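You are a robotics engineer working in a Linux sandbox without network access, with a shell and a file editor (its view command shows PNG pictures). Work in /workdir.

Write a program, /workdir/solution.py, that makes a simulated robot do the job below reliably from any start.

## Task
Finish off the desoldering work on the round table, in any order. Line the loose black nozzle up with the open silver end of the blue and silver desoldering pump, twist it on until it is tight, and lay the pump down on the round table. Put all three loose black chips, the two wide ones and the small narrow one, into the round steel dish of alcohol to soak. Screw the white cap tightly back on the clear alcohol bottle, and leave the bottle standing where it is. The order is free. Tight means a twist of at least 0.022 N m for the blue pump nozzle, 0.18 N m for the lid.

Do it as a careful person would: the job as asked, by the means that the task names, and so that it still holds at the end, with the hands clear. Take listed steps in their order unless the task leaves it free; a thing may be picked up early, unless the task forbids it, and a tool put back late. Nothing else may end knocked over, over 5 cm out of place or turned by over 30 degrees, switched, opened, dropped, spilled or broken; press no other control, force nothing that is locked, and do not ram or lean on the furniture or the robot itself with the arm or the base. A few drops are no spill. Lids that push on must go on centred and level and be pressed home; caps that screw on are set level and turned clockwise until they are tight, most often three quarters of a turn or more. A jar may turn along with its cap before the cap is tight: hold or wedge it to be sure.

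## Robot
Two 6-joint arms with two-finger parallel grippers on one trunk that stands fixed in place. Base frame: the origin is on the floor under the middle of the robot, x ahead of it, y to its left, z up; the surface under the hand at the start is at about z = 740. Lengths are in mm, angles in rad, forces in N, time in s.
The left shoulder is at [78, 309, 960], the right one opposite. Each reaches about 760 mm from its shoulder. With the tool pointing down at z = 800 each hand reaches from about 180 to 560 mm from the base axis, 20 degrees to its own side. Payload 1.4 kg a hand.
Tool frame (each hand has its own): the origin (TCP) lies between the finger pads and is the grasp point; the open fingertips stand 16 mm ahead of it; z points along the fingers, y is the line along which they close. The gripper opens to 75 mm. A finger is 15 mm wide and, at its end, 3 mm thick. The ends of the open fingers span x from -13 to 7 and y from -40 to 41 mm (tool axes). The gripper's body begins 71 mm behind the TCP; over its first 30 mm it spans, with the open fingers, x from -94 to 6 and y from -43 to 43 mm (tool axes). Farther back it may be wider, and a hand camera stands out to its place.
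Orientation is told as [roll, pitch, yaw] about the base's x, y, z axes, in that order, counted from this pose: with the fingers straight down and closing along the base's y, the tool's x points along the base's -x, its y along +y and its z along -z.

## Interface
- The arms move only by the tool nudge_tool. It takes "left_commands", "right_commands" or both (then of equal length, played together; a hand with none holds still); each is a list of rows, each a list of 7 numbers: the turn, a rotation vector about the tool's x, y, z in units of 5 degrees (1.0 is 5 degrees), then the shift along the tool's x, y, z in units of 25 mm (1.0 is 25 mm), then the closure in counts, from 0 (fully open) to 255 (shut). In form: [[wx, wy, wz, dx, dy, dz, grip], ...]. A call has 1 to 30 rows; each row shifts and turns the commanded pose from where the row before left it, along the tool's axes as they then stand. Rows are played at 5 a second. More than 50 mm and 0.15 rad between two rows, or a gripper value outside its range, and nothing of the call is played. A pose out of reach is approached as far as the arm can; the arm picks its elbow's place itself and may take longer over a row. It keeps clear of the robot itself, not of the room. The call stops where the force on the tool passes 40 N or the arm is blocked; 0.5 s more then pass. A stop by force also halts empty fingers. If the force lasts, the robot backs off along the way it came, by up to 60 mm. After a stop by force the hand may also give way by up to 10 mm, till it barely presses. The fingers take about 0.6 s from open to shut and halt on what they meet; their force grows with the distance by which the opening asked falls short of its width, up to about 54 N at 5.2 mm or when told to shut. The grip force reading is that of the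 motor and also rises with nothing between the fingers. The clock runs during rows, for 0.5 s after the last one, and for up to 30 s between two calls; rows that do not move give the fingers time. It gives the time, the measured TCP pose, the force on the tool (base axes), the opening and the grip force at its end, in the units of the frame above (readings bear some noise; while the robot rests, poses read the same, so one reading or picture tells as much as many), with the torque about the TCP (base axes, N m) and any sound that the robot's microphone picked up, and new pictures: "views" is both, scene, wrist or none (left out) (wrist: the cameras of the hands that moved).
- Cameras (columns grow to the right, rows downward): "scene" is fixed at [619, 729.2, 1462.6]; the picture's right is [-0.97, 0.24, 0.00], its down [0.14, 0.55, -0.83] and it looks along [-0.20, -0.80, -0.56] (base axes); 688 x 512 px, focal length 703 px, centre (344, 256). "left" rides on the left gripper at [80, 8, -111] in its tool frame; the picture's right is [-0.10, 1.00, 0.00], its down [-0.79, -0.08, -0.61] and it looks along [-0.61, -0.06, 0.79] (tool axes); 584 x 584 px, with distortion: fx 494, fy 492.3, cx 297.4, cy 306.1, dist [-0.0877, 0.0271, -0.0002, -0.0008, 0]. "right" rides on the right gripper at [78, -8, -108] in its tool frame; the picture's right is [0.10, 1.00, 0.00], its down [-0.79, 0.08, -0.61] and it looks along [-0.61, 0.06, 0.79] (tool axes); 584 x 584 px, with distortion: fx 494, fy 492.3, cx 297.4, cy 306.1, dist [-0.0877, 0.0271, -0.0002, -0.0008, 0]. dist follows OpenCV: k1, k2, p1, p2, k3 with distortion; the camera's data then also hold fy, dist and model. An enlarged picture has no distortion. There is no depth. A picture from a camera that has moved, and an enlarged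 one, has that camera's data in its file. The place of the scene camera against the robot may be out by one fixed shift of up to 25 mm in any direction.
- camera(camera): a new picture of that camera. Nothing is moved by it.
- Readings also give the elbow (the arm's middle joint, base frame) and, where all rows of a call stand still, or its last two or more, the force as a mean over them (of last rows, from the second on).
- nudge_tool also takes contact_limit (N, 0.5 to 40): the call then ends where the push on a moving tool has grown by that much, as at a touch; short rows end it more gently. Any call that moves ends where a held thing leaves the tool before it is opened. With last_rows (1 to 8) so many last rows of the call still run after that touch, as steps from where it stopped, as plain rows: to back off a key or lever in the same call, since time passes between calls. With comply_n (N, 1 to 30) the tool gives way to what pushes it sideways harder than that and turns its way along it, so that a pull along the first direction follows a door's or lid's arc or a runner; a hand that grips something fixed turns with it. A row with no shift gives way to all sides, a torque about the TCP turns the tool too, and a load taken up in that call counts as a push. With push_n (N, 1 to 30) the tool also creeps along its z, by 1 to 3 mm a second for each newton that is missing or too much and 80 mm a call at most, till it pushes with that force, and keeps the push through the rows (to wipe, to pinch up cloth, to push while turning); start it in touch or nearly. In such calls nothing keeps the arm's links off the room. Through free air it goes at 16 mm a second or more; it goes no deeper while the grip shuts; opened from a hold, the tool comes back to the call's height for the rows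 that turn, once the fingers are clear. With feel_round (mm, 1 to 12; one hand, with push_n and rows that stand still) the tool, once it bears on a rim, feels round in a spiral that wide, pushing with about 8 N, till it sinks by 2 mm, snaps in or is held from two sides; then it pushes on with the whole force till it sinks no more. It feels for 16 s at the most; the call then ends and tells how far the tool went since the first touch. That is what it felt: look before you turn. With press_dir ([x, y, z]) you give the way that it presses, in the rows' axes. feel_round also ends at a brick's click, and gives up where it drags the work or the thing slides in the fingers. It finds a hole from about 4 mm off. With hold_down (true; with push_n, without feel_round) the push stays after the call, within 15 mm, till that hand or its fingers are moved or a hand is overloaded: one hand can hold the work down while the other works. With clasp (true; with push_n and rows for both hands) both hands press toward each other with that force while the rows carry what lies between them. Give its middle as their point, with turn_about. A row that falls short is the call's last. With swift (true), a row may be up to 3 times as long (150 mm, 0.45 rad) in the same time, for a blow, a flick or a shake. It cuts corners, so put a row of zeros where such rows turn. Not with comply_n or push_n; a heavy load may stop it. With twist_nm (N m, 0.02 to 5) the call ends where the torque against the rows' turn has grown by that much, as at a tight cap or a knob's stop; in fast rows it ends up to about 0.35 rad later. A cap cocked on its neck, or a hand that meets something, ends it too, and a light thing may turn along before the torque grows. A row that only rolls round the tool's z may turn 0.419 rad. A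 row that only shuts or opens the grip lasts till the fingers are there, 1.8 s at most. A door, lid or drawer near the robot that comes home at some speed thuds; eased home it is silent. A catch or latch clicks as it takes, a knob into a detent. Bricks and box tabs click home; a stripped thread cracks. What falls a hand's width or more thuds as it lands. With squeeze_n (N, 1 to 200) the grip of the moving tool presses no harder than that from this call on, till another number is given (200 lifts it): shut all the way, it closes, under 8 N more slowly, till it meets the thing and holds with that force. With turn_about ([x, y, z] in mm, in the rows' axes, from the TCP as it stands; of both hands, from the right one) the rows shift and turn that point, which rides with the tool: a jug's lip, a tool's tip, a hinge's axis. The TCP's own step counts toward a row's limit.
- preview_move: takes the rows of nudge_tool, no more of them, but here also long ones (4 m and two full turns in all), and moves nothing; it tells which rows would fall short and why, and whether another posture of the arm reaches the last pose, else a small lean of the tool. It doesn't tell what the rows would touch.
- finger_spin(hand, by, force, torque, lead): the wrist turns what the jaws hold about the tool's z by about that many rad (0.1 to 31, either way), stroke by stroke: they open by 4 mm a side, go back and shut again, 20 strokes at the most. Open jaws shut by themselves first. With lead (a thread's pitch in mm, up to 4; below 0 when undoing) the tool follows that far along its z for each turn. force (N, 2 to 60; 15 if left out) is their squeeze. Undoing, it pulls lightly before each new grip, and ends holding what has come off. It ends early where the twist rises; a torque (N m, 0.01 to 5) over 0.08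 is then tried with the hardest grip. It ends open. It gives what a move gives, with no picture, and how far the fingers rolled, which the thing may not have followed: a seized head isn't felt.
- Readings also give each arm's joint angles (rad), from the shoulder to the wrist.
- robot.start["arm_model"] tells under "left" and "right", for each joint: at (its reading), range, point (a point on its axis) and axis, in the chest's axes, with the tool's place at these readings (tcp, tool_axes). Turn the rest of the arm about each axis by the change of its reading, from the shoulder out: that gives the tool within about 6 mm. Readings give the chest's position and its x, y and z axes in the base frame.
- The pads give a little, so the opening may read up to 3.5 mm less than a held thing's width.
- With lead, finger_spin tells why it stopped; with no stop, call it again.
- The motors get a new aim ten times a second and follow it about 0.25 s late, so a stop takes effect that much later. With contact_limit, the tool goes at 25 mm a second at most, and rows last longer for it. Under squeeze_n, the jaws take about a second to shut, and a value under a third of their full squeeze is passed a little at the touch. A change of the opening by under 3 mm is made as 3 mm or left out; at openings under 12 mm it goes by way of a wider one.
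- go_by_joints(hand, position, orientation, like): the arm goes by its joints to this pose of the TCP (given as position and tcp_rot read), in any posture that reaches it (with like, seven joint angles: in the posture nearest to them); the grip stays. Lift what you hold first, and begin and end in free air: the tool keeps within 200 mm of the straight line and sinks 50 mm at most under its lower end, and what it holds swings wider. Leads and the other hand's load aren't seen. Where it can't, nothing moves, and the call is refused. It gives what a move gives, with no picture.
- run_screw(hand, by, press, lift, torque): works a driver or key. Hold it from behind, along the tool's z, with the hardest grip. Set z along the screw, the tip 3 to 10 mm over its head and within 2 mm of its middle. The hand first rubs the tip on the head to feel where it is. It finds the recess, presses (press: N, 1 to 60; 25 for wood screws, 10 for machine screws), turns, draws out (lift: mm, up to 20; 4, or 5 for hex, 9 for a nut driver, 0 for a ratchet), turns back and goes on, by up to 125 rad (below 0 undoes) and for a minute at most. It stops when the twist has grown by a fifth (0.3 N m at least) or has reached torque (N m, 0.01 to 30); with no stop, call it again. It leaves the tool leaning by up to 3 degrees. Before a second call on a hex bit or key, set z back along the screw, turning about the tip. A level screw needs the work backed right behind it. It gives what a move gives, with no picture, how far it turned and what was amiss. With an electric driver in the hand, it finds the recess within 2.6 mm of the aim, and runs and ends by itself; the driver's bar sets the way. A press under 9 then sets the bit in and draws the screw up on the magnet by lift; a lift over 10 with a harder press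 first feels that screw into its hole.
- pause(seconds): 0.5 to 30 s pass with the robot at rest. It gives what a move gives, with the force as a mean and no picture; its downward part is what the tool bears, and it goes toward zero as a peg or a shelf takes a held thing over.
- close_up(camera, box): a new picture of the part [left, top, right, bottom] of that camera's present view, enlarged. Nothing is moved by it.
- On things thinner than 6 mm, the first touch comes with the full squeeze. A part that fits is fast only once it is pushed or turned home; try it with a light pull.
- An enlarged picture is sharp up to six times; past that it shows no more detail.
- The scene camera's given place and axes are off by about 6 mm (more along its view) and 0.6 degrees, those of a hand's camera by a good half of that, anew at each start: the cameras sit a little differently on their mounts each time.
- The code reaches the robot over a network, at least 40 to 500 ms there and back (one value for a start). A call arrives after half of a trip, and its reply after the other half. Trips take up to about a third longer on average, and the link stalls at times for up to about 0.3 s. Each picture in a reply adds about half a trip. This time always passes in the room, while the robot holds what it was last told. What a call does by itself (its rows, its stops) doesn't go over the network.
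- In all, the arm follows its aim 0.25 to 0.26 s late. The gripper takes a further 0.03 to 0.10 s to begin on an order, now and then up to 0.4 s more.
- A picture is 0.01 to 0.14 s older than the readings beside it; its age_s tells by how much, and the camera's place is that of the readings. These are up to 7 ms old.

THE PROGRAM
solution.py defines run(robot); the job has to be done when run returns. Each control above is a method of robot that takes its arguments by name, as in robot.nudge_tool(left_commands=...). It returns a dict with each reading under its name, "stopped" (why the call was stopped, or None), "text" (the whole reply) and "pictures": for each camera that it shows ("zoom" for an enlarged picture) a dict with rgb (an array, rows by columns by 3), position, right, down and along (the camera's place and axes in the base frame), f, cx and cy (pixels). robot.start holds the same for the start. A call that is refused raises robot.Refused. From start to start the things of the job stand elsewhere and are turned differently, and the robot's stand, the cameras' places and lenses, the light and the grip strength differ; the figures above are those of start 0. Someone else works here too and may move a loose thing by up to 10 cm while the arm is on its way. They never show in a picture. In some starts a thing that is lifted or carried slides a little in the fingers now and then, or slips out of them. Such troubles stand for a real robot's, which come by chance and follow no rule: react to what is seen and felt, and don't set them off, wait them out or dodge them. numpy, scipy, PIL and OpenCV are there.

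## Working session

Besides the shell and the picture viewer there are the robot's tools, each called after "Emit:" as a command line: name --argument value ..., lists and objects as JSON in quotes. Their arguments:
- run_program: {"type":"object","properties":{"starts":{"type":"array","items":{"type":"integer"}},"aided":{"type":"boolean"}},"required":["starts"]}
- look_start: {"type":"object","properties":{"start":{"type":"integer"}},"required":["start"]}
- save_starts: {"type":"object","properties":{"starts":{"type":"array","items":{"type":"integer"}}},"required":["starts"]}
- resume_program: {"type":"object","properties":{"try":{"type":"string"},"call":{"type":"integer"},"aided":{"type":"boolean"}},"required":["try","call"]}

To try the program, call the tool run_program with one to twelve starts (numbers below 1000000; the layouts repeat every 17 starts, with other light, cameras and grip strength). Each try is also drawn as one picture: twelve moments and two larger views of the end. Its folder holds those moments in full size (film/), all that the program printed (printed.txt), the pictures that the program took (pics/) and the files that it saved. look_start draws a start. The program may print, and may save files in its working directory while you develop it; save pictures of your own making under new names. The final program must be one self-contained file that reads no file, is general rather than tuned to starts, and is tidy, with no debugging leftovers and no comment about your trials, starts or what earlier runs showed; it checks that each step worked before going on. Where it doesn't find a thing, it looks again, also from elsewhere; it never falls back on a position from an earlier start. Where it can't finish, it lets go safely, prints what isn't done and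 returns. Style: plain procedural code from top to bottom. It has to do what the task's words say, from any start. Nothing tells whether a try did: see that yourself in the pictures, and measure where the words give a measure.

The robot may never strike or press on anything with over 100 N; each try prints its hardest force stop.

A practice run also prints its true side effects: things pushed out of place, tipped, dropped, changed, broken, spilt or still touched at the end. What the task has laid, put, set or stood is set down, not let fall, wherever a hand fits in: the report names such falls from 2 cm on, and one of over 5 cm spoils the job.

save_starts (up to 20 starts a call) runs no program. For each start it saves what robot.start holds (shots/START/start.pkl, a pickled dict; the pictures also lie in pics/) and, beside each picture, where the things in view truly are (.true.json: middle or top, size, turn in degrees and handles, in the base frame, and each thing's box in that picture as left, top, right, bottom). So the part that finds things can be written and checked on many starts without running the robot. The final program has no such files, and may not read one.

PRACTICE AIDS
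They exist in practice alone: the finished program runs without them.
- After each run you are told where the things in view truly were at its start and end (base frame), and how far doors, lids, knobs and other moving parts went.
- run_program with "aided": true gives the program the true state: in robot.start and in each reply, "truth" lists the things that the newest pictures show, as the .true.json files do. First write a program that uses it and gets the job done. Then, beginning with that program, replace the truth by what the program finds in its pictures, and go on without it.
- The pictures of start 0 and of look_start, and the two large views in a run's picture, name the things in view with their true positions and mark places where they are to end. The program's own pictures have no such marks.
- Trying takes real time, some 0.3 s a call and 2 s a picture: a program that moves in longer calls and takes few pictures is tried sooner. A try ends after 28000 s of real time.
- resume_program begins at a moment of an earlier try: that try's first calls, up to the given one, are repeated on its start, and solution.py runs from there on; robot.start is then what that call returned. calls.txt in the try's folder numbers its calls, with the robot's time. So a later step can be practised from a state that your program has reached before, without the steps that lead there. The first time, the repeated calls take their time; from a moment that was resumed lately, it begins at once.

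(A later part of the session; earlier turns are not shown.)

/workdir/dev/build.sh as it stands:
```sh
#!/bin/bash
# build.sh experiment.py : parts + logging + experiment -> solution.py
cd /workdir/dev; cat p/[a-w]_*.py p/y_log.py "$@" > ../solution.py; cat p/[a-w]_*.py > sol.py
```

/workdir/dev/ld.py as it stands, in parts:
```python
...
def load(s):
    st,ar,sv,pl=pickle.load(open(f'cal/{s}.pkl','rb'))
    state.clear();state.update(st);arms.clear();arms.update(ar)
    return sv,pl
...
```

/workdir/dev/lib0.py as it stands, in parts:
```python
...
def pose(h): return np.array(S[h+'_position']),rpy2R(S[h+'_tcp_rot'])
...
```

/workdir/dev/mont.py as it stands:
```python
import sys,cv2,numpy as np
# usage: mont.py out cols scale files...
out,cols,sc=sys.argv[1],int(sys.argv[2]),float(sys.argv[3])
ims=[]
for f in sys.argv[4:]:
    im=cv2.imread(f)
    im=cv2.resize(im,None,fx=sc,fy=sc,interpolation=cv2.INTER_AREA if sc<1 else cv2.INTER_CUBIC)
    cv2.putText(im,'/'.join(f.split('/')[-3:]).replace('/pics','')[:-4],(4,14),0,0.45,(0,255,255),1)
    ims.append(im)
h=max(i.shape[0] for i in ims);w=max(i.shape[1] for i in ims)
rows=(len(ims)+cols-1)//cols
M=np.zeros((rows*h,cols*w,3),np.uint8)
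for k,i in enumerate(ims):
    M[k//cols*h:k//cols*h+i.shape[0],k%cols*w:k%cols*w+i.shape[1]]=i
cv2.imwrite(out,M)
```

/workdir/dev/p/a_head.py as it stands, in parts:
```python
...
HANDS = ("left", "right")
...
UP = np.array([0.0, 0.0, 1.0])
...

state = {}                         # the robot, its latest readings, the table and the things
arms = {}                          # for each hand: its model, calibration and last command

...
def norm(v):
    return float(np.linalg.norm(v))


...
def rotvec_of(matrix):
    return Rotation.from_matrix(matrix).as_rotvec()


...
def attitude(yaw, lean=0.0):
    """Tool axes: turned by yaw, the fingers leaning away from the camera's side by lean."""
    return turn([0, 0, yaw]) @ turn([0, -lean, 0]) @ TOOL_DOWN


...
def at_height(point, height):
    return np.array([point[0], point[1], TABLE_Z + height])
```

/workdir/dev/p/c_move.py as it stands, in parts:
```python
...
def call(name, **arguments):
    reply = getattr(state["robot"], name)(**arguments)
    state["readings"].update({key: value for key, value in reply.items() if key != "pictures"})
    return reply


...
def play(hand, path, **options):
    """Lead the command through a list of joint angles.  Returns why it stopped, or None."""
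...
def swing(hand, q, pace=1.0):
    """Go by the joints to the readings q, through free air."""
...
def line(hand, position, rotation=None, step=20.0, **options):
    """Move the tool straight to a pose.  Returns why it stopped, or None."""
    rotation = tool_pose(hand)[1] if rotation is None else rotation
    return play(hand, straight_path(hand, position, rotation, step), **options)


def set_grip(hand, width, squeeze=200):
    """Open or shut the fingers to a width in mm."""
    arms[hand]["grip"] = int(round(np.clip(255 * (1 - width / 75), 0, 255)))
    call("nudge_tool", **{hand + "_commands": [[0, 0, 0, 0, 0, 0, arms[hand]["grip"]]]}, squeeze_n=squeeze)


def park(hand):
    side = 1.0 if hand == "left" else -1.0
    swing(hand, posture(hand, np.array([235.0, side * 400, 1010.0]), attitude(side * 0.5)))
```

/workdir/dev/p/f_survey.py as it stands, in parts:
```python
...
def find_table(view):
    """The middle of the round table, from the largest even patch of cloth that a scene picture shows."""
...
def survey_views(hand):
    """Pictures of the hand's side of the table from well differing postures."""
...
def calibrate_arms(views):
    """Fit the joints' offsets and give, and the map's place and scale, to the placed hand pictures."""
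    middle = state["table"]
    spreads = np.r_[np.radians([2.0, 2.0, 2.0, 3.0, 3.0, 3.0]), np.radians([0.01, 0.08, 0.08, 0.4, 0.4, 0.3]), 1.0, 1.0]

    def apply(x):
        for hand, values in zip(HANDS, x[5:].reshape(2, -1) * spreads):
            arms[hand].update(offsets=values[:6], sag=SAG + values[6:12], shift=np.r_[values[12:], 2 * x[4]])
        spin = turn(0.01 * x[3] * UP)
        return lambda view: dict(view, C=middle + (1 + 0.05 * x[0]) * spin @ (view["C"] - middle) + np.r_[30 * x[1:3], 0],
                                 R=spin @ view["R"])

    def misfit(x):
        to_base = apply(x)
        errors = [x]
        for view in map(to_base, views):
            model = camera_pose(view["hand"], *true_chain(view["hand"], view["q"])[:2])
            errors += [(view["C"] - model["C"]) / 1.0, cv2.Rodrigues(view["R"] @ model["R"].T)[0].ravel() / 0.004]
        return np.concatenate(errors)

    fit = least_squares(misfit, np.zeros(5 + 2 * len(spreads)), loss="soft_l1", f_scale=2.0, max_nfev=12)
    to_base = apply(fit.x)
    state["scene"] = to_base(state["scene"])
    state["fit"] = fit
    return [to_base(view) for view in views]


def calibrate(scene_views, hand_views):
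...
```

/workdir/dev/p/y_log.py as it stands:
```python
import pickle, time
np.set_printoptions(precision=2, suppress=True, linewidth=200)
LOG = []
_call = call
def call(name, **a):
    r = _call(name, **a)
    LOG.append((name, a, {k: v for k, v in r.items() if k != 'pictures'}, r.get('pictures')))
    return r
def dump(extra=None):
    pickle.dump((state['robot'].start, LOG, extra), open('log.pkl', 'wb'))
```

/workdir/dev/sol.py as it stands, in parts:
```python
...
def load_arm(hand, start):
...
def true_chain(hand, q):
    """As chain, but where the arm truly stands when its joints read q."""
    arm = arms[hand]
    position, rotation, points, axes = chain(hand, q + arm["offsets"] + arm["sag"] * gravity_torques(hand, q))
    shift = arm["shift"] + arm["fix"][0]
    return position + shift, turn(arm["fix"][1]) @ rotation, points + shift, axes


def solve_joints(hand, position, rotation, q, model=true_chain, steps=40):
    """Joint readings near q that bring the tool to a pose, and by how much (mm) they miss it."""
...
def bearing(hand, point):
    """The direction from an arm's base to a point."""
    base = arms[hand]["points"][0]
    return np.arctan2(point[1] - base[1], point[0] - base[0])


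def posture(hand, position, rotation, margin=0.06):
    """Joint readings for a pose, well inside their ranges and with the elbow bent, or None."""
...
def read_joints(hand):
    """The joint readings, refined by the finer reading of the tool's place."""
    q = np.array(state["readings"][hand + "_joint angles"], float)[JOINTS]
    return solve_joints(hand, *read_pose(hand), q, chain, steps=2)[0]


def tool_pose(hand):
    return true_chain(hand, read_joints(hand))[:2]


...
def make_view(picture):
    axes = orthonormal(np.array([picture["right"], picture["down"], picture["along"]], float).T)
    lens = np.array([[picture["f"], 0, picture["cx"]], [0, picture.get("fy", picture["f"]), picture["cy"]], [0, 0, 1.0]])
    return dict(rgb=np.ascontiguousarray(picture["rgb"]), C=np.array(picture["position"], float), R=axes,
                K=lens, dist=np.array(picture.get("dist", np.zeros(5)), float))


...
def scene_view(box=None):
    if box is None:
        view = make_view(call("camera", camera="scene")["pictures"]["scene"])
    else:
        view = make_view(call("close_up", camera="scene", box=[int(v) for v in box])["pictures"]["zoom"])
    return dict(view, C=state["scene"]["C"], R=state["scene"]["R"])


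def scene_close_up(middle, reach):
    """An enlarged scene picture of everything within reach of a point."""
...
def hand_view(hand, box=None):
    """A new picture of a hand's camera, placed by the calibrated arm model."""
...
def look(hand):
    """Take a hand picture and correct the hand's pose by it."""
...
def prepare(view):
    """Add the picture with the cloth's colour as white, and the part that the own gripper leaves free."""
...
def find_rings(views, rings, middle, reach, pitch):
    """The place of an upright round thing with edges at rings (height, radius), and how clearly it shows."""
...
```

```bash
cd /workdir/dev; python3 - <<'E'
s=open('p/c_move.py').read()
s=s.replace('''def set_grip(''','''def settle(hand, position, rotation, tolerance=0.6, tries=7):
    """Work the command through the joints' friction until the tool stands at a pose."""
    arm = arms[hand]
    for _ in range(tries):
        q = read_joints(hand)
        here, axes = true_chain(hand, q)[:2]
        if norm(position - here) < tolerance and norm(rotvec_of(rotation @ axes.T)) < 0.015:
            return True
        missing = solve_joints(hand, position, rotation, q)[0] - q
        lead = arm["aim"] - q
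        slack = np.clip(FRICTION - np.sign(missing) * lead, 0, 2 * FRICTION)
        if play(hand, [arm["aim"] + missing + np.sign(missing) * np.minimum(0.7 * slack, 2 * np.abs(missing))]):
            break
    return norm(position - tool_pose(hand)[0]) < tolerance


def set_grip(''')
open('p/c_move.py','w').write(s)
s=open('p/a_head.py').read()
s=s.replace('''
state = {} ''','''FRICTION = np.array([4.5, 11.0, 5.0, 5.0, 3.5, 3.5]) / 1000    # how far a joint trails its command

state = {} ''')
open('p/a_head.py','w').write(s)
s=open('p/f_survey.py').read()
s=s.replace('''    state["fit"] = fit
''','')
s+='''def survey(robot):
    """Look the table over with all three cameras and calibrate them and the arms against it."""
    state.update(robot=robot, readings=dict(robot.start), scene=make_view(robot.start["pictures"]["scene"]))
    for hand in HANDS:
        load_arm(hand, robot.start)
    for hand in HANDS:
        park(hand)
    whole = scene_view()
    state["table"] = find_table(whole)
    scene_views = [whole] + [scene_close_up(state["table"] + [-110, dy, 0], 210) for dy in (-130, 130)]
    hand_views = []
    for hand in HANDS:
        hand_views += survey_views(hand)
        park(hand)
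    scene_views, hand_views = calibrate(scene_views, hand_views)
    return [prepare(view) for view in scene_views[1:] + hand_views]


'''
open('p/f_survey.py','w').write(s)
E
cat >> p/y_log.py <<'E'
def tr(*names):
    out=[]
    for t in state['readings'].get('truth',[]):
        if any(n in t['name'] for n in names): out.append((t['name'][-8:],t.get('centre'),t.get('yaw'),t.get('tilt')))
    return out
def tpos(name):
    return np.array([t for t in state['robot'].start['truth'] if t['name']==name][0]['centre'])
def say(tag,hand):
    r=state['readings']; p,R=tool_pose(hand)
    print(tag,'t',r['time_s'],p,'z',R[:,2],'F',r[hand+'_force'],r[hand+'_moment'],'w',r[hand+'_grip_width'],r[hand+'_grip_force'],r['stopped'] or '')
def extra(r):
    return [l for l in r['text'].split('\n') if not l.startswith(('left_','right_','time_s','chest'))]
_settle=settle
def settle(hand,position,rotation,**k):
    n=len(LOG); ok=_settle(hand,position,rotation,**k); SET.append((len(LOG)-n,round(norm(position-tool_pose(hand)[0]),1))); return ok
SET=[]
def snap(middle,reach=70): return scene_close_up(np.array(middle,float),reach)
def keep():
    pickle.dump(({k:v for k,v in state.items() if k!='robot'},arms,state['robot'].start),open('state.pkl','wb'))
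def restore(robot,path):
    st,ar,start=pickle.load(open(path,'rb')); state.update(st); arms.update(ar); state['robot']=robot; state['readings'].update(robot.start)
E
cat > x3.py <<'E'
def run(robot):
  try:
    V=survey(robot); h='left'
    cap,_=find_rings(V,[(16,13.5)],tpos('lid'),25,1.0)
    bot,_=find_rings(V,[(66,26.5),(72,24)],tpos('alcohol bottle'),25,1.0)
    print(cap,bot)
    R=attitude(bearing(h,cap)); P=at_height(cap,18.5)
    swing(h,posture(h,at_height(cap,205),R)); set_grip(h,50)
    line(h,P+65*UP,R); v=prepare(look(h)); print('fix',arms[h]['fix'])
    cap2,sc=find_rings([v],[(16,13.5)],cap,10,0.4); print(cap2-cap,sc); P=at_height(cap2,18.5)
    line(h,P+12*UP,R); settle(h,P+8*UP,R,tolerance=1.5); look(h);print('fix',arms[h]['fix']); settle(h,P,R); look(h); say('at cap',h); snap(P)
    set_grip(h,0,30); say('grip',h); look(h); say('grip',h)
    line(h,P+60*UP,R); look(h); hand_view(h,[200,170,400,370]); print(tr('lid'))
    line(h,at_height(cap,205),R)
    R=attitude(bearing(h,bot)+0.5)
    swing(h,posture(h,at_height(bot,205),R)); v=prepare(look(h)); print('fix',arms[h]['fix'])
    b2,sc=find_rings([v],[(66,26.5),(72,24)],bot,10,0.4); print(b2-bot,sc)
    line(h,at_height(bot,175),R); look(h); hand_view(h,[180,130,420,370]); snap(at_height(bot,120))
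    settle(h,at_height(bot,158),R); look(h); settle(h,at_height(bot,157),R); look(h);say('over',h); hand_view(h,[180,130,420,370]); snap(at_height(bot,130),50);print(tr('lid','bottle'))
    keep()
    print(line(h,at_height(bot,130),R,step=3,contact_limit=6)); look(h); say('down',h); snap(at_height(bot,130),50);print(tr('lid','bottle'))
    for i in range(3):
        r=call('finger_spin',hand=h,by=3.0,force=20,torque=0.2,lead=3.0); arms[h]['aim']=read_joints(h); print(extra(r)); say('spin',h); snap(at_height(bot,110),70);print(tr('lid','bottle'))
    set_grip(h,60); line(h,at_height(bot,205),R); look(h); print(SET)
  finally: dump()
E
./build.sh x3.py
```

```text
(no output)
```

Emit:
run_program --starts '[14]' --aided true

```text
start 14: the program ran to its end; ended at 270 s after 80 calls; force stops 0; side effects: none; picture: runs/008_start14/film.png
truly, at the start (base frame, mm): alcohol bottle middle [359.0, 146.0, 806.0], turned 79.0 degrees; salvaged KVM3618T driver chip middle [448.0, -232.0, 742.0], turned 119.0 degrees; wash dish middle [481.0, -99.0, 763.0], turned -45.0 degrees; salvaged KVM3618 driver chip middle [365.0, -86.0, 742.0], turned 135.0 degrees; logic chip middle [417.0, -20.0, 743.0], turned -144.0 degrees; blue desoldering pump middle [348.0, 21.0, 750.0], turned -52.0 degrees; round table top [495.0, 0.0, 740.0], turned -45.0 degrees; lid middle [255.0, 71.0, 748.0], turned -45.0 degrees; blue pump release button middle [360.0, 30.0, 761.0], slid to -0.0 (shut 0.0, open 2.0); blue pump plunger middle [399.0, 60.0, 753.0], slid to -0.0 (shut 0.0, open 26.0); blue pump nozzle middle [297.0, -85.0, 753.0], turned -45.0 degrees; newspaper middle [586.0, 100.0, 744.0], its own corners [[427.0, 76.0, 740.0], [454.0, 46.0, 740.0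], [652.0, 227.0, 740.0], [626.0, 256.0, 740.0]], 57% lying open; blue soldering iron middle [588.0, -197.0, 755.0], turned -97.0 degrees; white pocket screwdriver middle [615.0, -75.0, 746.0], turned 174.0 degrees
truly, at the end (base frame, mm): alcohol bottle middle [362.0, 143.0, 806.0], turned 71.0 degrees; salvaged KVM3618T driver chip middle [448.0, -232.0, 742.0], turned 119.0 degrees; wash dish middle [481.0, -99.0, 763.0], turned -45.0 degrees; salvaged KVM3618 driver chip middle [365.0, -86.0, 742.0], turned 135.0 degrees; logic chip middle [417.0, -20.0, 743.0], turned -144.0 degrees; blue desoldering pump middle [348.0, 21.0, 750.0], turned -52.0 degrees; round table top [495.0, 0.0, 740.0], turned -45.0 degrees; lid middle [427.0, 128.0, 748.0], turned -125.0 degrees; blue pump plunger middle [399.0, 60.0, 753.0], slid to -0.0 (shut 0.0, open 26.0); blue pump release button middle [360.0, 30.0, 761.0], slid to -0.0 (shut 0.0, open 2.0); newspaper middle [586.0, 100.0, 744.0], its own corners [[427.0, 76.0, 740.0], [454.0, 46.0, 740.0], [652.0, 227.0, 740.0], [626.0, 256.0, 740.0]], 57% lying open; blue pump nozzle middle [297.0, -85.0, 753.0], turned -45.0 degrees; white pocket screwdriver middle [615.0, -75.0, 746.0], turned 174.0 degrees; set square middle [695.0, -33.0, 741.0], turned -45.0 degrees
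truly, parts that move: blue pump release button slides from 0 (shut) to 2 (open) mm: -0 at the start, -0 to -0 on the way, -0 at the end; blue pump plunger slides from 0 (shut) to 26 (open) mm: -0 at the start, -0 to -0 on the way, -0 at the end
[247.51  70.87 740.  ] [351.36 146.77 740.  ]
fix (array([-0.1 ,  1.24, -1.41]), array([ 0.01,  0.  , -0.  ]))
[-0.45  0.36  0.  ] 0.7989094982411291
fix (array([ 0.6 ,  2.29, -2.38]), array([ 0.01,  0.  , -0.  ]))
at cap t 75.6 [247.61  71.96 758.23] z [ 0.  0. -1.] F [1.6, -1.8, -1.2] [0.03, 0.03, 0.01] w 50.0 0.0 
grip t 78.9 [247.6   73.11 758.48] z [-0.    0.01 -1.  ] F [1.1, -0.2, 0.2] [0.01, -0.03, 0.02] w 26.6 27.3 
grip t 78.9 [247.16  72.76 758.46] z [-0.  0. -1.] F [1.1, -0.2, 0.2] [0.01, -0.03, 0.02] w 26.6 27.3 
[('lid', [254.0, 72.0, 802.0], -45.0, 1)]
fix (array([ 0.04, -1.11,  0.81]), array([ 0., -0., -0.]))
[3.33 0.12 0.  ] 0.5415347348088804
over t 101.0 [351.37 147.8  897.13] z [ 0.  0. -1.] F [5.9, -2.3, 0.0] [0.08, 0.05, -0.07] w 26.6 27.4 
[('l bottle', [359.0, 146.0, 806.0], 79.0, 0), ('lid', [361.0, 146.0, 887.0], 7.0, 1)]
stopped in row 6 (left hand): the force on the tool changed by as much as was asked; the commanded pose now lies on the row's line, as far along as the tool got
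down t 104.7 [352.04 147.42 891.09] z [ 0.01 -0.   -1.  ] F [0.1, 0.1, 0.8] [0.0, 0.01, 0.0] w 26.6 27.0 
[('l bottle', [359.0, 146.0, 806.0], 78.0, 0), ('lid', [362.0, 146.0, 881.0], 7.0, 1)]
['fingers rolled: 2.321', 'strokes: 5', 'stopped: the arm has no room for the strokes']
spin t 142.5 [351.74 140.74 882.29] z [-0.01  0.02 -1.  ] F [2.7, -1.4, 0.2] [-0.07, 0.05, -0.02] w 20.9 16.9 the arm has no room for the strokes
[('l bottle', [361.0, 143.0, 807.0], 73.0, 2), ('lid', [427.0, 128.0, 748.0], -125.0, 180)]
['fingers rolled: 0.052', 'strokes: 3', 'stopped: the arm has no room for the strokes']
spin t 198.2 [351.66 139.62 861.82] z [-0.    0.05 -1.  ] F [-1.5, 1.8, 2.5] [-0.02, 0.03, 0.05] w 36.0 16.0 the arm has no room for the strokes
[('l bottle', [363.0, 143.0, 807.0], 72.0, 3), ('lid', [427.0, 128.0, 748.0], -125.0, 180)]
['fingers rolled: 0.052', 'strokes: 3']
spin t 260.8 [353.01 136.64 860.75] z [-0.    0.07 -1.  ] F [-0.5, 0.9, 2.2] [0.08, -0.01, 0.0] w 74.9 0.0 
[('l bottle', [362.0, 143.0, 806.0], 71.0, 0), ('lid', [427.0, 128.0, 748.0], -125.0, 180)]
[(3, 1.3), (5, 0.5), (5, 0.5), (4, 0.5)]
```

```bash
cd /workdir; cat runs/008*/printed.txt | cut -c1-400; tail -32 runs/008*/calls.txt | cut -c1-60 | tr '\n' ';'; python3 dev/mont.py dev/v.png 4 0.8 $(ls runs/008*/pics/*zoom.png | tail -n +3 | head -8)
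```

```text
[247.51  70.87 740.  ] [351.36 146.77 740.  ]
fix (array([-0.1 ,  1.24, -1.41]), array([ 0.01,  0.  , -0.  ]))
[-0.45  0.36  0.  ] 0.7989094982411291
fix (array([ 0.6 ,  2.29, -2.38]), array([ 0.01,  0.  , -0.  ]))
at cap t 75.6 [247.61  71.96 758.23] z [ 0.  0. -1.] F [1.6, -1.8, -1.2] [0.03, 0.03, 0.01] w 50.0 0.0 
grip t 78.9 [247.6   73.11 758.48] z [-0.    0.01 -1.  ] F [1.1, -0.2, 0.2] [0.01, -0.03, 0.02] w 26.6 27.3 
grip t 78.9 [247.16  72.76 758.46] z [-0.  0. -1.] F [1.1, -0.2, 0.2] [0.01, -0.03, 0.02] w 26.6 27.3 
[('lid', [254.0, 72.0, 802.0], -45.0, 1)]
fix (array([ 0.04, -1.11,  0.81]), array([ 0., -0., -0.]))
[3.33 0.12 0.  ] 0.5415347348088804
over t 101.0 [351.37 147.8  897.13] z [ 0.  0. -1.] F [5.9, -2.3, 0.0] [0.08, 0.05, -0.07] w 26.6 27.4 
[('l bottle', [359.0, 146.0, 806.0], 79.0, 0), ('lid', [361.0, 146.0, 887.0], 7.0, 1)]
stopped in row 6 (left hand): the force on the tool changed by as much as was asked; the commanded pose now lies on the row's line, as far along as the tool got
down t 104.7 [352.04 147.42 891.09] z [ 0.01 -0.   -1.  ] F [0.1, 0.1, 0.8] [0.0, 0.01, 0.0] w 26.6 27.0 
[('l bottle', [359.0, 146.0, 806.0], 78.0, 0), ('lid', [362.0, 146.0, 881.0], 7.0, 1)]
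['fingers rolled: 2.321', 'strokes: 5', 'stopped: the arm has no room for the strokes']
spin t 142.5 [351.74 140.74 882.29] z [-0.01  0.02 -1.  ] F [2.7, -1.4, 0.2] [-0.07, 0.05, -0.02] w 20.9 16.9 the arm has no room for the strokes
[('l bottle', [361.0, 143.0, 807.0], 73.0, 2), ('lid', [427.0, 128.0, 748.0], -125.0, 180)]
['fingers rolled: 0.052', 'strokes: 3', 'stopped: the arm has no room for the strokes']
spin t 198.2 [351.66 139.62 861.82] z [-0.    0.05 -1.  ] F [-1.5, 1.8, 2.5] [-0.02, 0.03, 0.05] w 36.0 16.0 the arm has no room for the strokes
[('l bottle', [363.0, 143.0, 807.0], 72.0, 3), ('lid', [427.0, 128.0, 748.0], -125.0, 180)]
['fingers rolled: 0.052', 'strokes: 3']
spin t 260.8 [353.01 136.64 860.75] z [-0.    0.07 -1.  ] F [-0.5, 0.9, 2.2] [0.08, -0.01, 0.0] w 74.9 0.0 
[('l bottle', [362.0, 143.0, 806.0], 71.0, 0), ('lid', [427.0, 128.0, 748.0], -125.0, 180)]
[(3, 1.3), (5, 0.5), (5, 0.5), (4, 0.5)]
49 84.4 s nudge_tool;50 87.3 s nudge_tool;51 87.6 s camera;52 89.2 s nudge_tool;53 89.6 s camera;54 90.3 s close_up;55 90.8 s close_up;56 92.0 s nudge_tool;57 93.0 s nudge_tool;58 94.1 s nudge_tool;59 95.1 s nudge_tool;60 96.2 s nudge_tool;61 96.5 s camera;62 97.9 s nudge_tool;63 98.9 s nudge_tool;64 100.0 s nudge_tool;65 101.0 s nudge_tool;66 101.3 s camera;67 102.0 s close_up;68 102.5 s close_up;69 104.7 s nudge_tool;70 105.0 s camera;71 105.7 s close_up;72 142.5 s finger_spin;73 142.8 s close_up;74 198.2 s finger_spin;75 198.5 s close_up;76 260.8 s finger_spin;77 261.1 s close_up;78 262.5 s nudge_tool;79 269.0 s nudge_tool;80 269.3 s camera;
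```

View /workdir/dev/v.png

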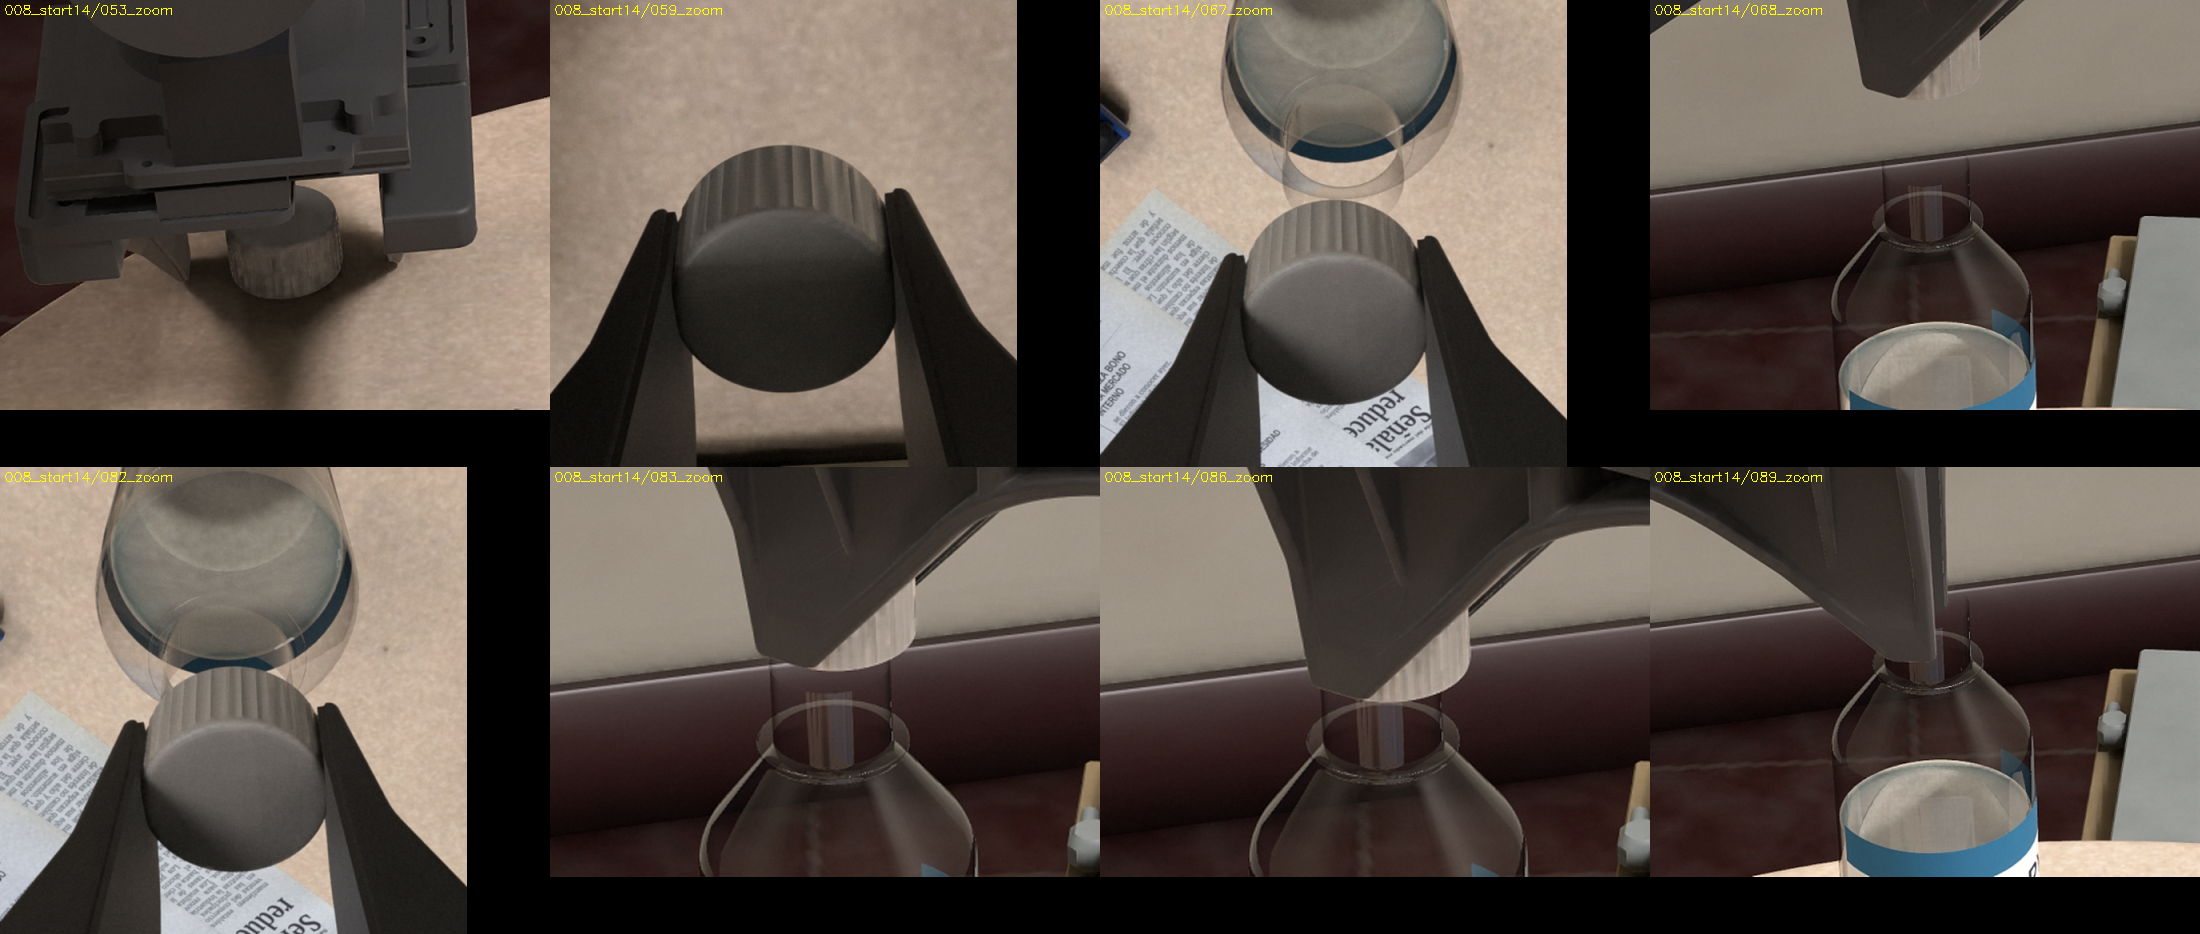

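```bash
cd /workdir; ls dev dev/p runs; wc -l dev/p/*.py
```

```text
dev:
build.sh
cal
e1.py
e2.py
e3.py
kin.py
ld.py
lib0.py
m0.png
m1.png
m2.png
map10.png
map2.png
map4.png
mont.py
p
reg.py
reg10.pkl
reg2.pkl
reg4.pkl
sol.py
summ.py
t1.py
t10.py
t11.py
t2.py
t3.py
t4.py
t5.py
t6.py
t7.py
t8.py
t9.py
v.png
vis0.py
x1.py
x2.py
x3.py

dev/p:
a_head.py
b_kin.py
c_move.py
d_view.py
e_cloth.py
f_survey.py
g_find.py
y_log.py

runs:
002_start2
003_start2
004_start10
004_start2
004_start4
005_start2
006_start0
006_start1
006_start10
006_start11
006_start13
006_start15
006_start3
006_start5
006_start7
006_start8
007_start0
008_start14
   69 dev/p/a_head.py
  107 dev/p/b_kin.py
   96 dev/p/c_move.py
   87 dev/p/d_view.py
   99 dev/p/e_cloth.py
  150 dev/p/f_survey.py
   76 dev/p/g_find.py
   31 dev/p/y_log.py
  715 total
```

```bash
cd /workdir; cat dev/p/a_head.py dev/p/b_kin.py dev/p/c_move.py
```

```text
"""Finish off the desoldering work: chips into the dish, nozzle on the pump, cap on the bottle.

The arms' readings are several degrees off, so every hand picture is matched against the
weave of the tablecloth as the scene camera sees it.  That gives the true pose of the hand.
All places below are in that table frame, in mm; angles are in rad.
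"""
import cv2
import numpy as np
from scipy.optimize import least_squares
from scipy.spatial.transform import Rotation

HANDS = ("left", "right")
TABLE_Z = 740.0
CLEAR_Z = 945.0                    # height of the TCP at which the fingers pass over everything
TIP = 16.0                         # the fingertips stand this far ahead of the TCP
UP = np.array([0.0, 0.0, 1.0])
TOOL_DOWN = np.diag([-1.0, 1.0, -1.0])
JOINTS = [0, 1, 3, 4, 5, 6]        # the readings' third joint is fixed
SAG = np.radians([0.0, 0.05, 0.05, 0.7, 0.6, 0.3])    # usual give of each joint per N m
FRICTION = np.array([4.5, 11.0, 5.0, 5.0, 3.5, 3.5]) / 1000    # how far a joint trails its command

state = {}                         # the robot, its latest readings, the table and the things
arms = {}                          # for each hand: its model, calibration and last command


class Trouble(Exception):
    """A step did not work out."""


# ---------------------------------------------------------------- geometry

def norm(v):
    return float(np.linalg.norm(v))


def unit(v):
    return np.asarray(v, float) / norm(v)


def turn(rotvec):
    return cv2.Rodrigues(np.asarray(rotvec, float))[0]


def rotvec_of(matrix):
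    return Rotation.from_matrix(matrix).as_rotvec()


def orthonormal(matrix):
    u, _, vt = np.linalg.svd(matrix)
    return u @ vt


def attitude(yaw, lean=0.0):
    """Tool axes: turned by yaw, the fingers leaning away from the camera's side by lean."""
    return turn([0, 0, yaw]) @ turn([0, -lean, 0]) @ TOOL_DOWN


def heading(angle):
    return np.array([np.cos(angle), np.sin(angle), 0.0])


def wrap(angle):
    return (angle + np.pi) % (2 * np.pi) - np.pi


def at_height(point, height):
    return np.array([point[0], point[1], TABLE_Z + height])


# ---------------------------------------------------------------- arm model

def load_arm(hand, start):
    model = start["arm_model"][hand]
    chest = np.array(start["chest position"], float)
    axes = np.array(model["axis"], float)[JOINTS]
    camera = make_view(start["pictures"][hand])
    position, rotation = read_pose(hand)
    arm = dict(at=np.array(model["at"])[JOINTS], limits=np.array(model["range"])[JOINTS],
               points=np.array(model["point"])[JOINTS] + chest,
               axes=axes / np.linalg.norm(axes, axis=1)[:, None],
               tcp=np.array(model["tcp"]) + chest, tool=orthonormal(np.array(model["tool_axes"]).T),
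               eye=rotation.T @ (camera["C"] - position), eye_axes=rotation.T @ camera["R"],
               offsets=np.zeros(6), sag=SAG.copy(), shift=np.zeros(3),
               fix=(np.zeros(3), np.zeros(3)), grip=0)
    arms[hand] = arm
    arm["aim"] = read_joints(hand)


def chain(hand, q):
    """The tool's place and axes, and each joint's point and axis, at the joint angles q."""
    arm = arms[hand]
    rotation, shift, points, axes = np.eye(3), np.zeros(3), [], []
    for point, axis, angle in zip(arm["points"], arm["axes"], q - arm["at"]):
        points.append(rotation @ point + shift)
        axes.append(rotation @ axis)
        step = turn(axis * angle)
        shift = shift + rotation @ (point - step @ point)
        rotation = rotation @ step
    return rotation @ arm["tcp"] + shift, rotation @ arm["tool"], np.array(points), np.array(axes)


def gravity_torques(hand, q):
    position, rotation, points, axes = chain(hand, q)
    middles = np.array([(points[1] + points[2]) / 2, (points[2] + points[3]) / 2, points[4],
                        points[5], position + rotation @ [-44, 0, -90]])
    weights = np.array([1.5, 1.0, 0.45, 0.4, 0.7]) * 9.81e-3
    torques = np.zeros(6)
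    for j in range(1, 6):
        lever = weights[j - 1:] @ (middles[j - 1:] - points[j])
        torques[j] = axes[j, 1] * lever[0] - axes[j, 0] * lever[1]
    return torques


def true_chain(hand, q):
    """As chain, but where the arm truly stands when its joints read q."""
    arm = arms[hand]
    position, rotation, points, axes = chain(hand, q + arm["offsets"] + arm["sag"] * gravity_torques(hand, q))
    shift = arm["shift"] + arm["fix"][0]
    return position + shift, turn(arm["fix"][1]) @ rotation, points + shift, axes


def solve_joints(hand, position, rotation, q, model=true_chain, steps=40):
    """Joint readings near q that bring the tool to a pose, and by how much (mm) they miss it."""
    low, high = arms[hand]["limits"].T
    for _ in range(steps):
        here, axes_here, points, axes = model(hand, q)
        error = np.r_[position - here, 200 * cv2.Rodrigues(rotation @ axes_here.T)[0].ravel()]
        if norm(error) < 0.02:
            break
        jacobian = np.vstack([np.cross(axes, here - points).T, 200 * axes.T])
        step = np.linalg.solve(jacobian.T @ jacobian + 50 * np.eye(6), jacobian.T @ error)
        moved = np.clip(q + step * min(1.0, 0.4 / np.abs(step).max()), low, high)
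        if np.abs(moved - q).max() < 1e-4:
            break
        q = moved
    return q, norm(error)


def bearing(hand, point):
    """The direction from an arm's base to a point."""
    base = arms[hand]["points"][0]
    return np.arctan2(point[1] - base[1], point[0] - base[0])


def posture(hand, position, rotation, margin=0.06):
    """Joint readings for a pose, well inside their ranges and with the elbow bent, or None."""
    side = 1.0 if hand == "right" else -1.0
    towards = bearing(hand, position)
    roll = wrap(towards - np.arctan2(-rotation[0, 1], rotation[1, 1]))
    seed = np.array([side * towards, 0.7, 1.3, 1.0, np.pi / 2, np.clip(side * roll, -2, 2)])
    q, miss = solve_joints(hand, position, rotation, seed)
    low, high = arms[hand]["limits"].T
    inside = np.all(q > low + margin) and np.all(q < high - margin) and q[2] > 0.42 + margin
    return q if miss < 0.3 and inside else None


def read_pose(hand):
    readings = state["readings"]
    rotation = Rotation.from_euler("xyz", readings[hand + "_tcp_rot"]).as_matrix() @ TOOL_DOWN
    return np.array(readings[hand + "_position"], float), rotation


def read_joints(hand):
    """The joint readings, refined by the finer reading of the tool's place."""
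    q = np.array(state["readings"][hand + "_joint angles"], float)[JOINTS]
    return solve_joints(hand, *read_pose(hand), q, chain, steps=2)[0]


def tool_pose(hand):
    return true_chain(hand, read_joints(hand))[:2]


def opening(hand):
    return state["readings"][hand + "_grip_width"]


# ---------------------------------------------------------------- moving

def call(name, **arguments):
    reply = getattr(state["robot"], name)(**arguments)
    state["readings"].update({key: value for key, value in reply.items() if key != "pictures"})
    return reply


def rows_through(hand, path, grip):
    """Rows for nudge_tool that lead the command through a list of joint angles."""
    rows = []
    position, rotation = chain(hand, arms[hand]["aim"])[:2]
    for q in path:
        next_position, next_rotation = chain(hand, q)[:2]
        spin = rotvec_of(rotation.T @ next_rotation)
        parts = int(max(norm(spin) / 0.145, norm(next_position - position) / 48)) + 1
        for _ in range(parts):
            shift = rotation.T @ (next_position - position) / parts
            rows.append([*map(float, spin / parts / np.radians(5)), *map(float, shift / 25), int(grip)])
            rotation = rotation @ turn(spin / parts)
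        position, rotation = next_position, next_rotation
    return rows


def play(hand, path, **options):
    """Lead the command through a list of joint angles.  Returns why it stopped, or None."""
    arm = arms[hand]
    rows = rows_through(hand, path, arm["grip"])
    for first in range(0, len(rows), 30):
        reply = call("nudge_tool", **{hand + "_commands": rows[first:first + 30]}, **options)
        if reply["stopped"]:
            arm["aim"] = read_joints(hand)
            return reply["stopped"]
    arm["aim"] = path[-1] if np.abs(path[-1] - read_joints(hand)).max() < 0.15 else read_joints(hand)
    return None


def swing(hand, q, pace=1.0):
    """Go by the joints to the readings q, through free air."""
    arm = arms[hand]
    begin = arm["aim"]
    travel = norm(chain(hand, q)[0] - chain(hand, begin)[0])
    count = int(max(travel / 35, np.abs(q - begin).max() / 0.11) / pace) + 2
    shares = np.linspace(0, 1, count + 1)[1:]
    arm["fix"] = (np.zeros(3), np.zeros(3))
    stopped = play(hand, [begin + (q - begin) * (s + (1 - np.cos(np.pi * s)) / 2) / 2 for s in shares])
    if stopped:
        raise Trouble(f"the {hand} arm was stopped on its way: {stopped}")


def straight_path(hand, position, rotation, step):
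    """Joint readings along the straight line from where the tool stands to a pose."""
    q = read_joints(hand)
    begin, begin_rotation = true_chain(hand, q)[:2]
    spin = rotvec_of(rotation @ begin_rotation.T)
    count = int(max(norm(position - begin) / step, norm(spin) / 0.1)) + 1
    path = []
    for share in np.linspace(0, 1, count + 1)[1:]:
        q = solve_joints(hand, begin + share * (position - begin), turn(share * spin) @ begin_rotation, q)[0]
        path.append(q)
    return path


def line(hand, position, rotation=None, step=20.0, **options):
    """Move the tool straight to a pose.  Returns why it stopped, or None."""
    rotation = tool_pose(hand)[1] if rotation is None else rotation
    return play(hand, straight_path(hand, position, rotation, step), **options)


def settle(hand, position, rotation, tolerance=0.6, tries=7):
    """Work the command through the joints' friction until the tool stands at a pose."""
    arm = arms[hand]
    for _ in range(tries):
        q = read_joints(hand)
        here, axes = true_chain(hand, q)[:2]
        if norm(position - here) < tolerance and norm(rotvec_of(rotation @ axes.T)) < 0.015:
            return True
        missing = solve_joints(hand, position, rotation, q)[0] - q
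        lead = arm["aim"] - q
        slack = np.clip(FRICTION - np.sign(missing) * lead, 0, 2 * FRICTION)
        if play(hand, [arm["aim"] + missing + np.sign(missing) * np.minimum(0.7 * slack, 2 * np.abs(missing))]):
            break
    return norm(position - tool_pose(hand)[0]) < tolerance


def set_grip(hand, width, squeeze=200):
    """Open or shut the fingers to a width in mm."""
    arms[hand]["grip"] = int(round(np.clip(255 * (1 - width / 75), 0, 255)))
    call("nudge_tool", **{hand + "_commands": [[0, 0, 0, 0, 0, 0, arms[hand]["grip"]]]}, squeeze_n=squeeze)


def park(hand):
    side = 1.0 if hand == "left" else -1.0
    swing(hand, posture(hand, np.array([235.0, side * 400, 1010.0]), attitude(side * 0.5)))
```

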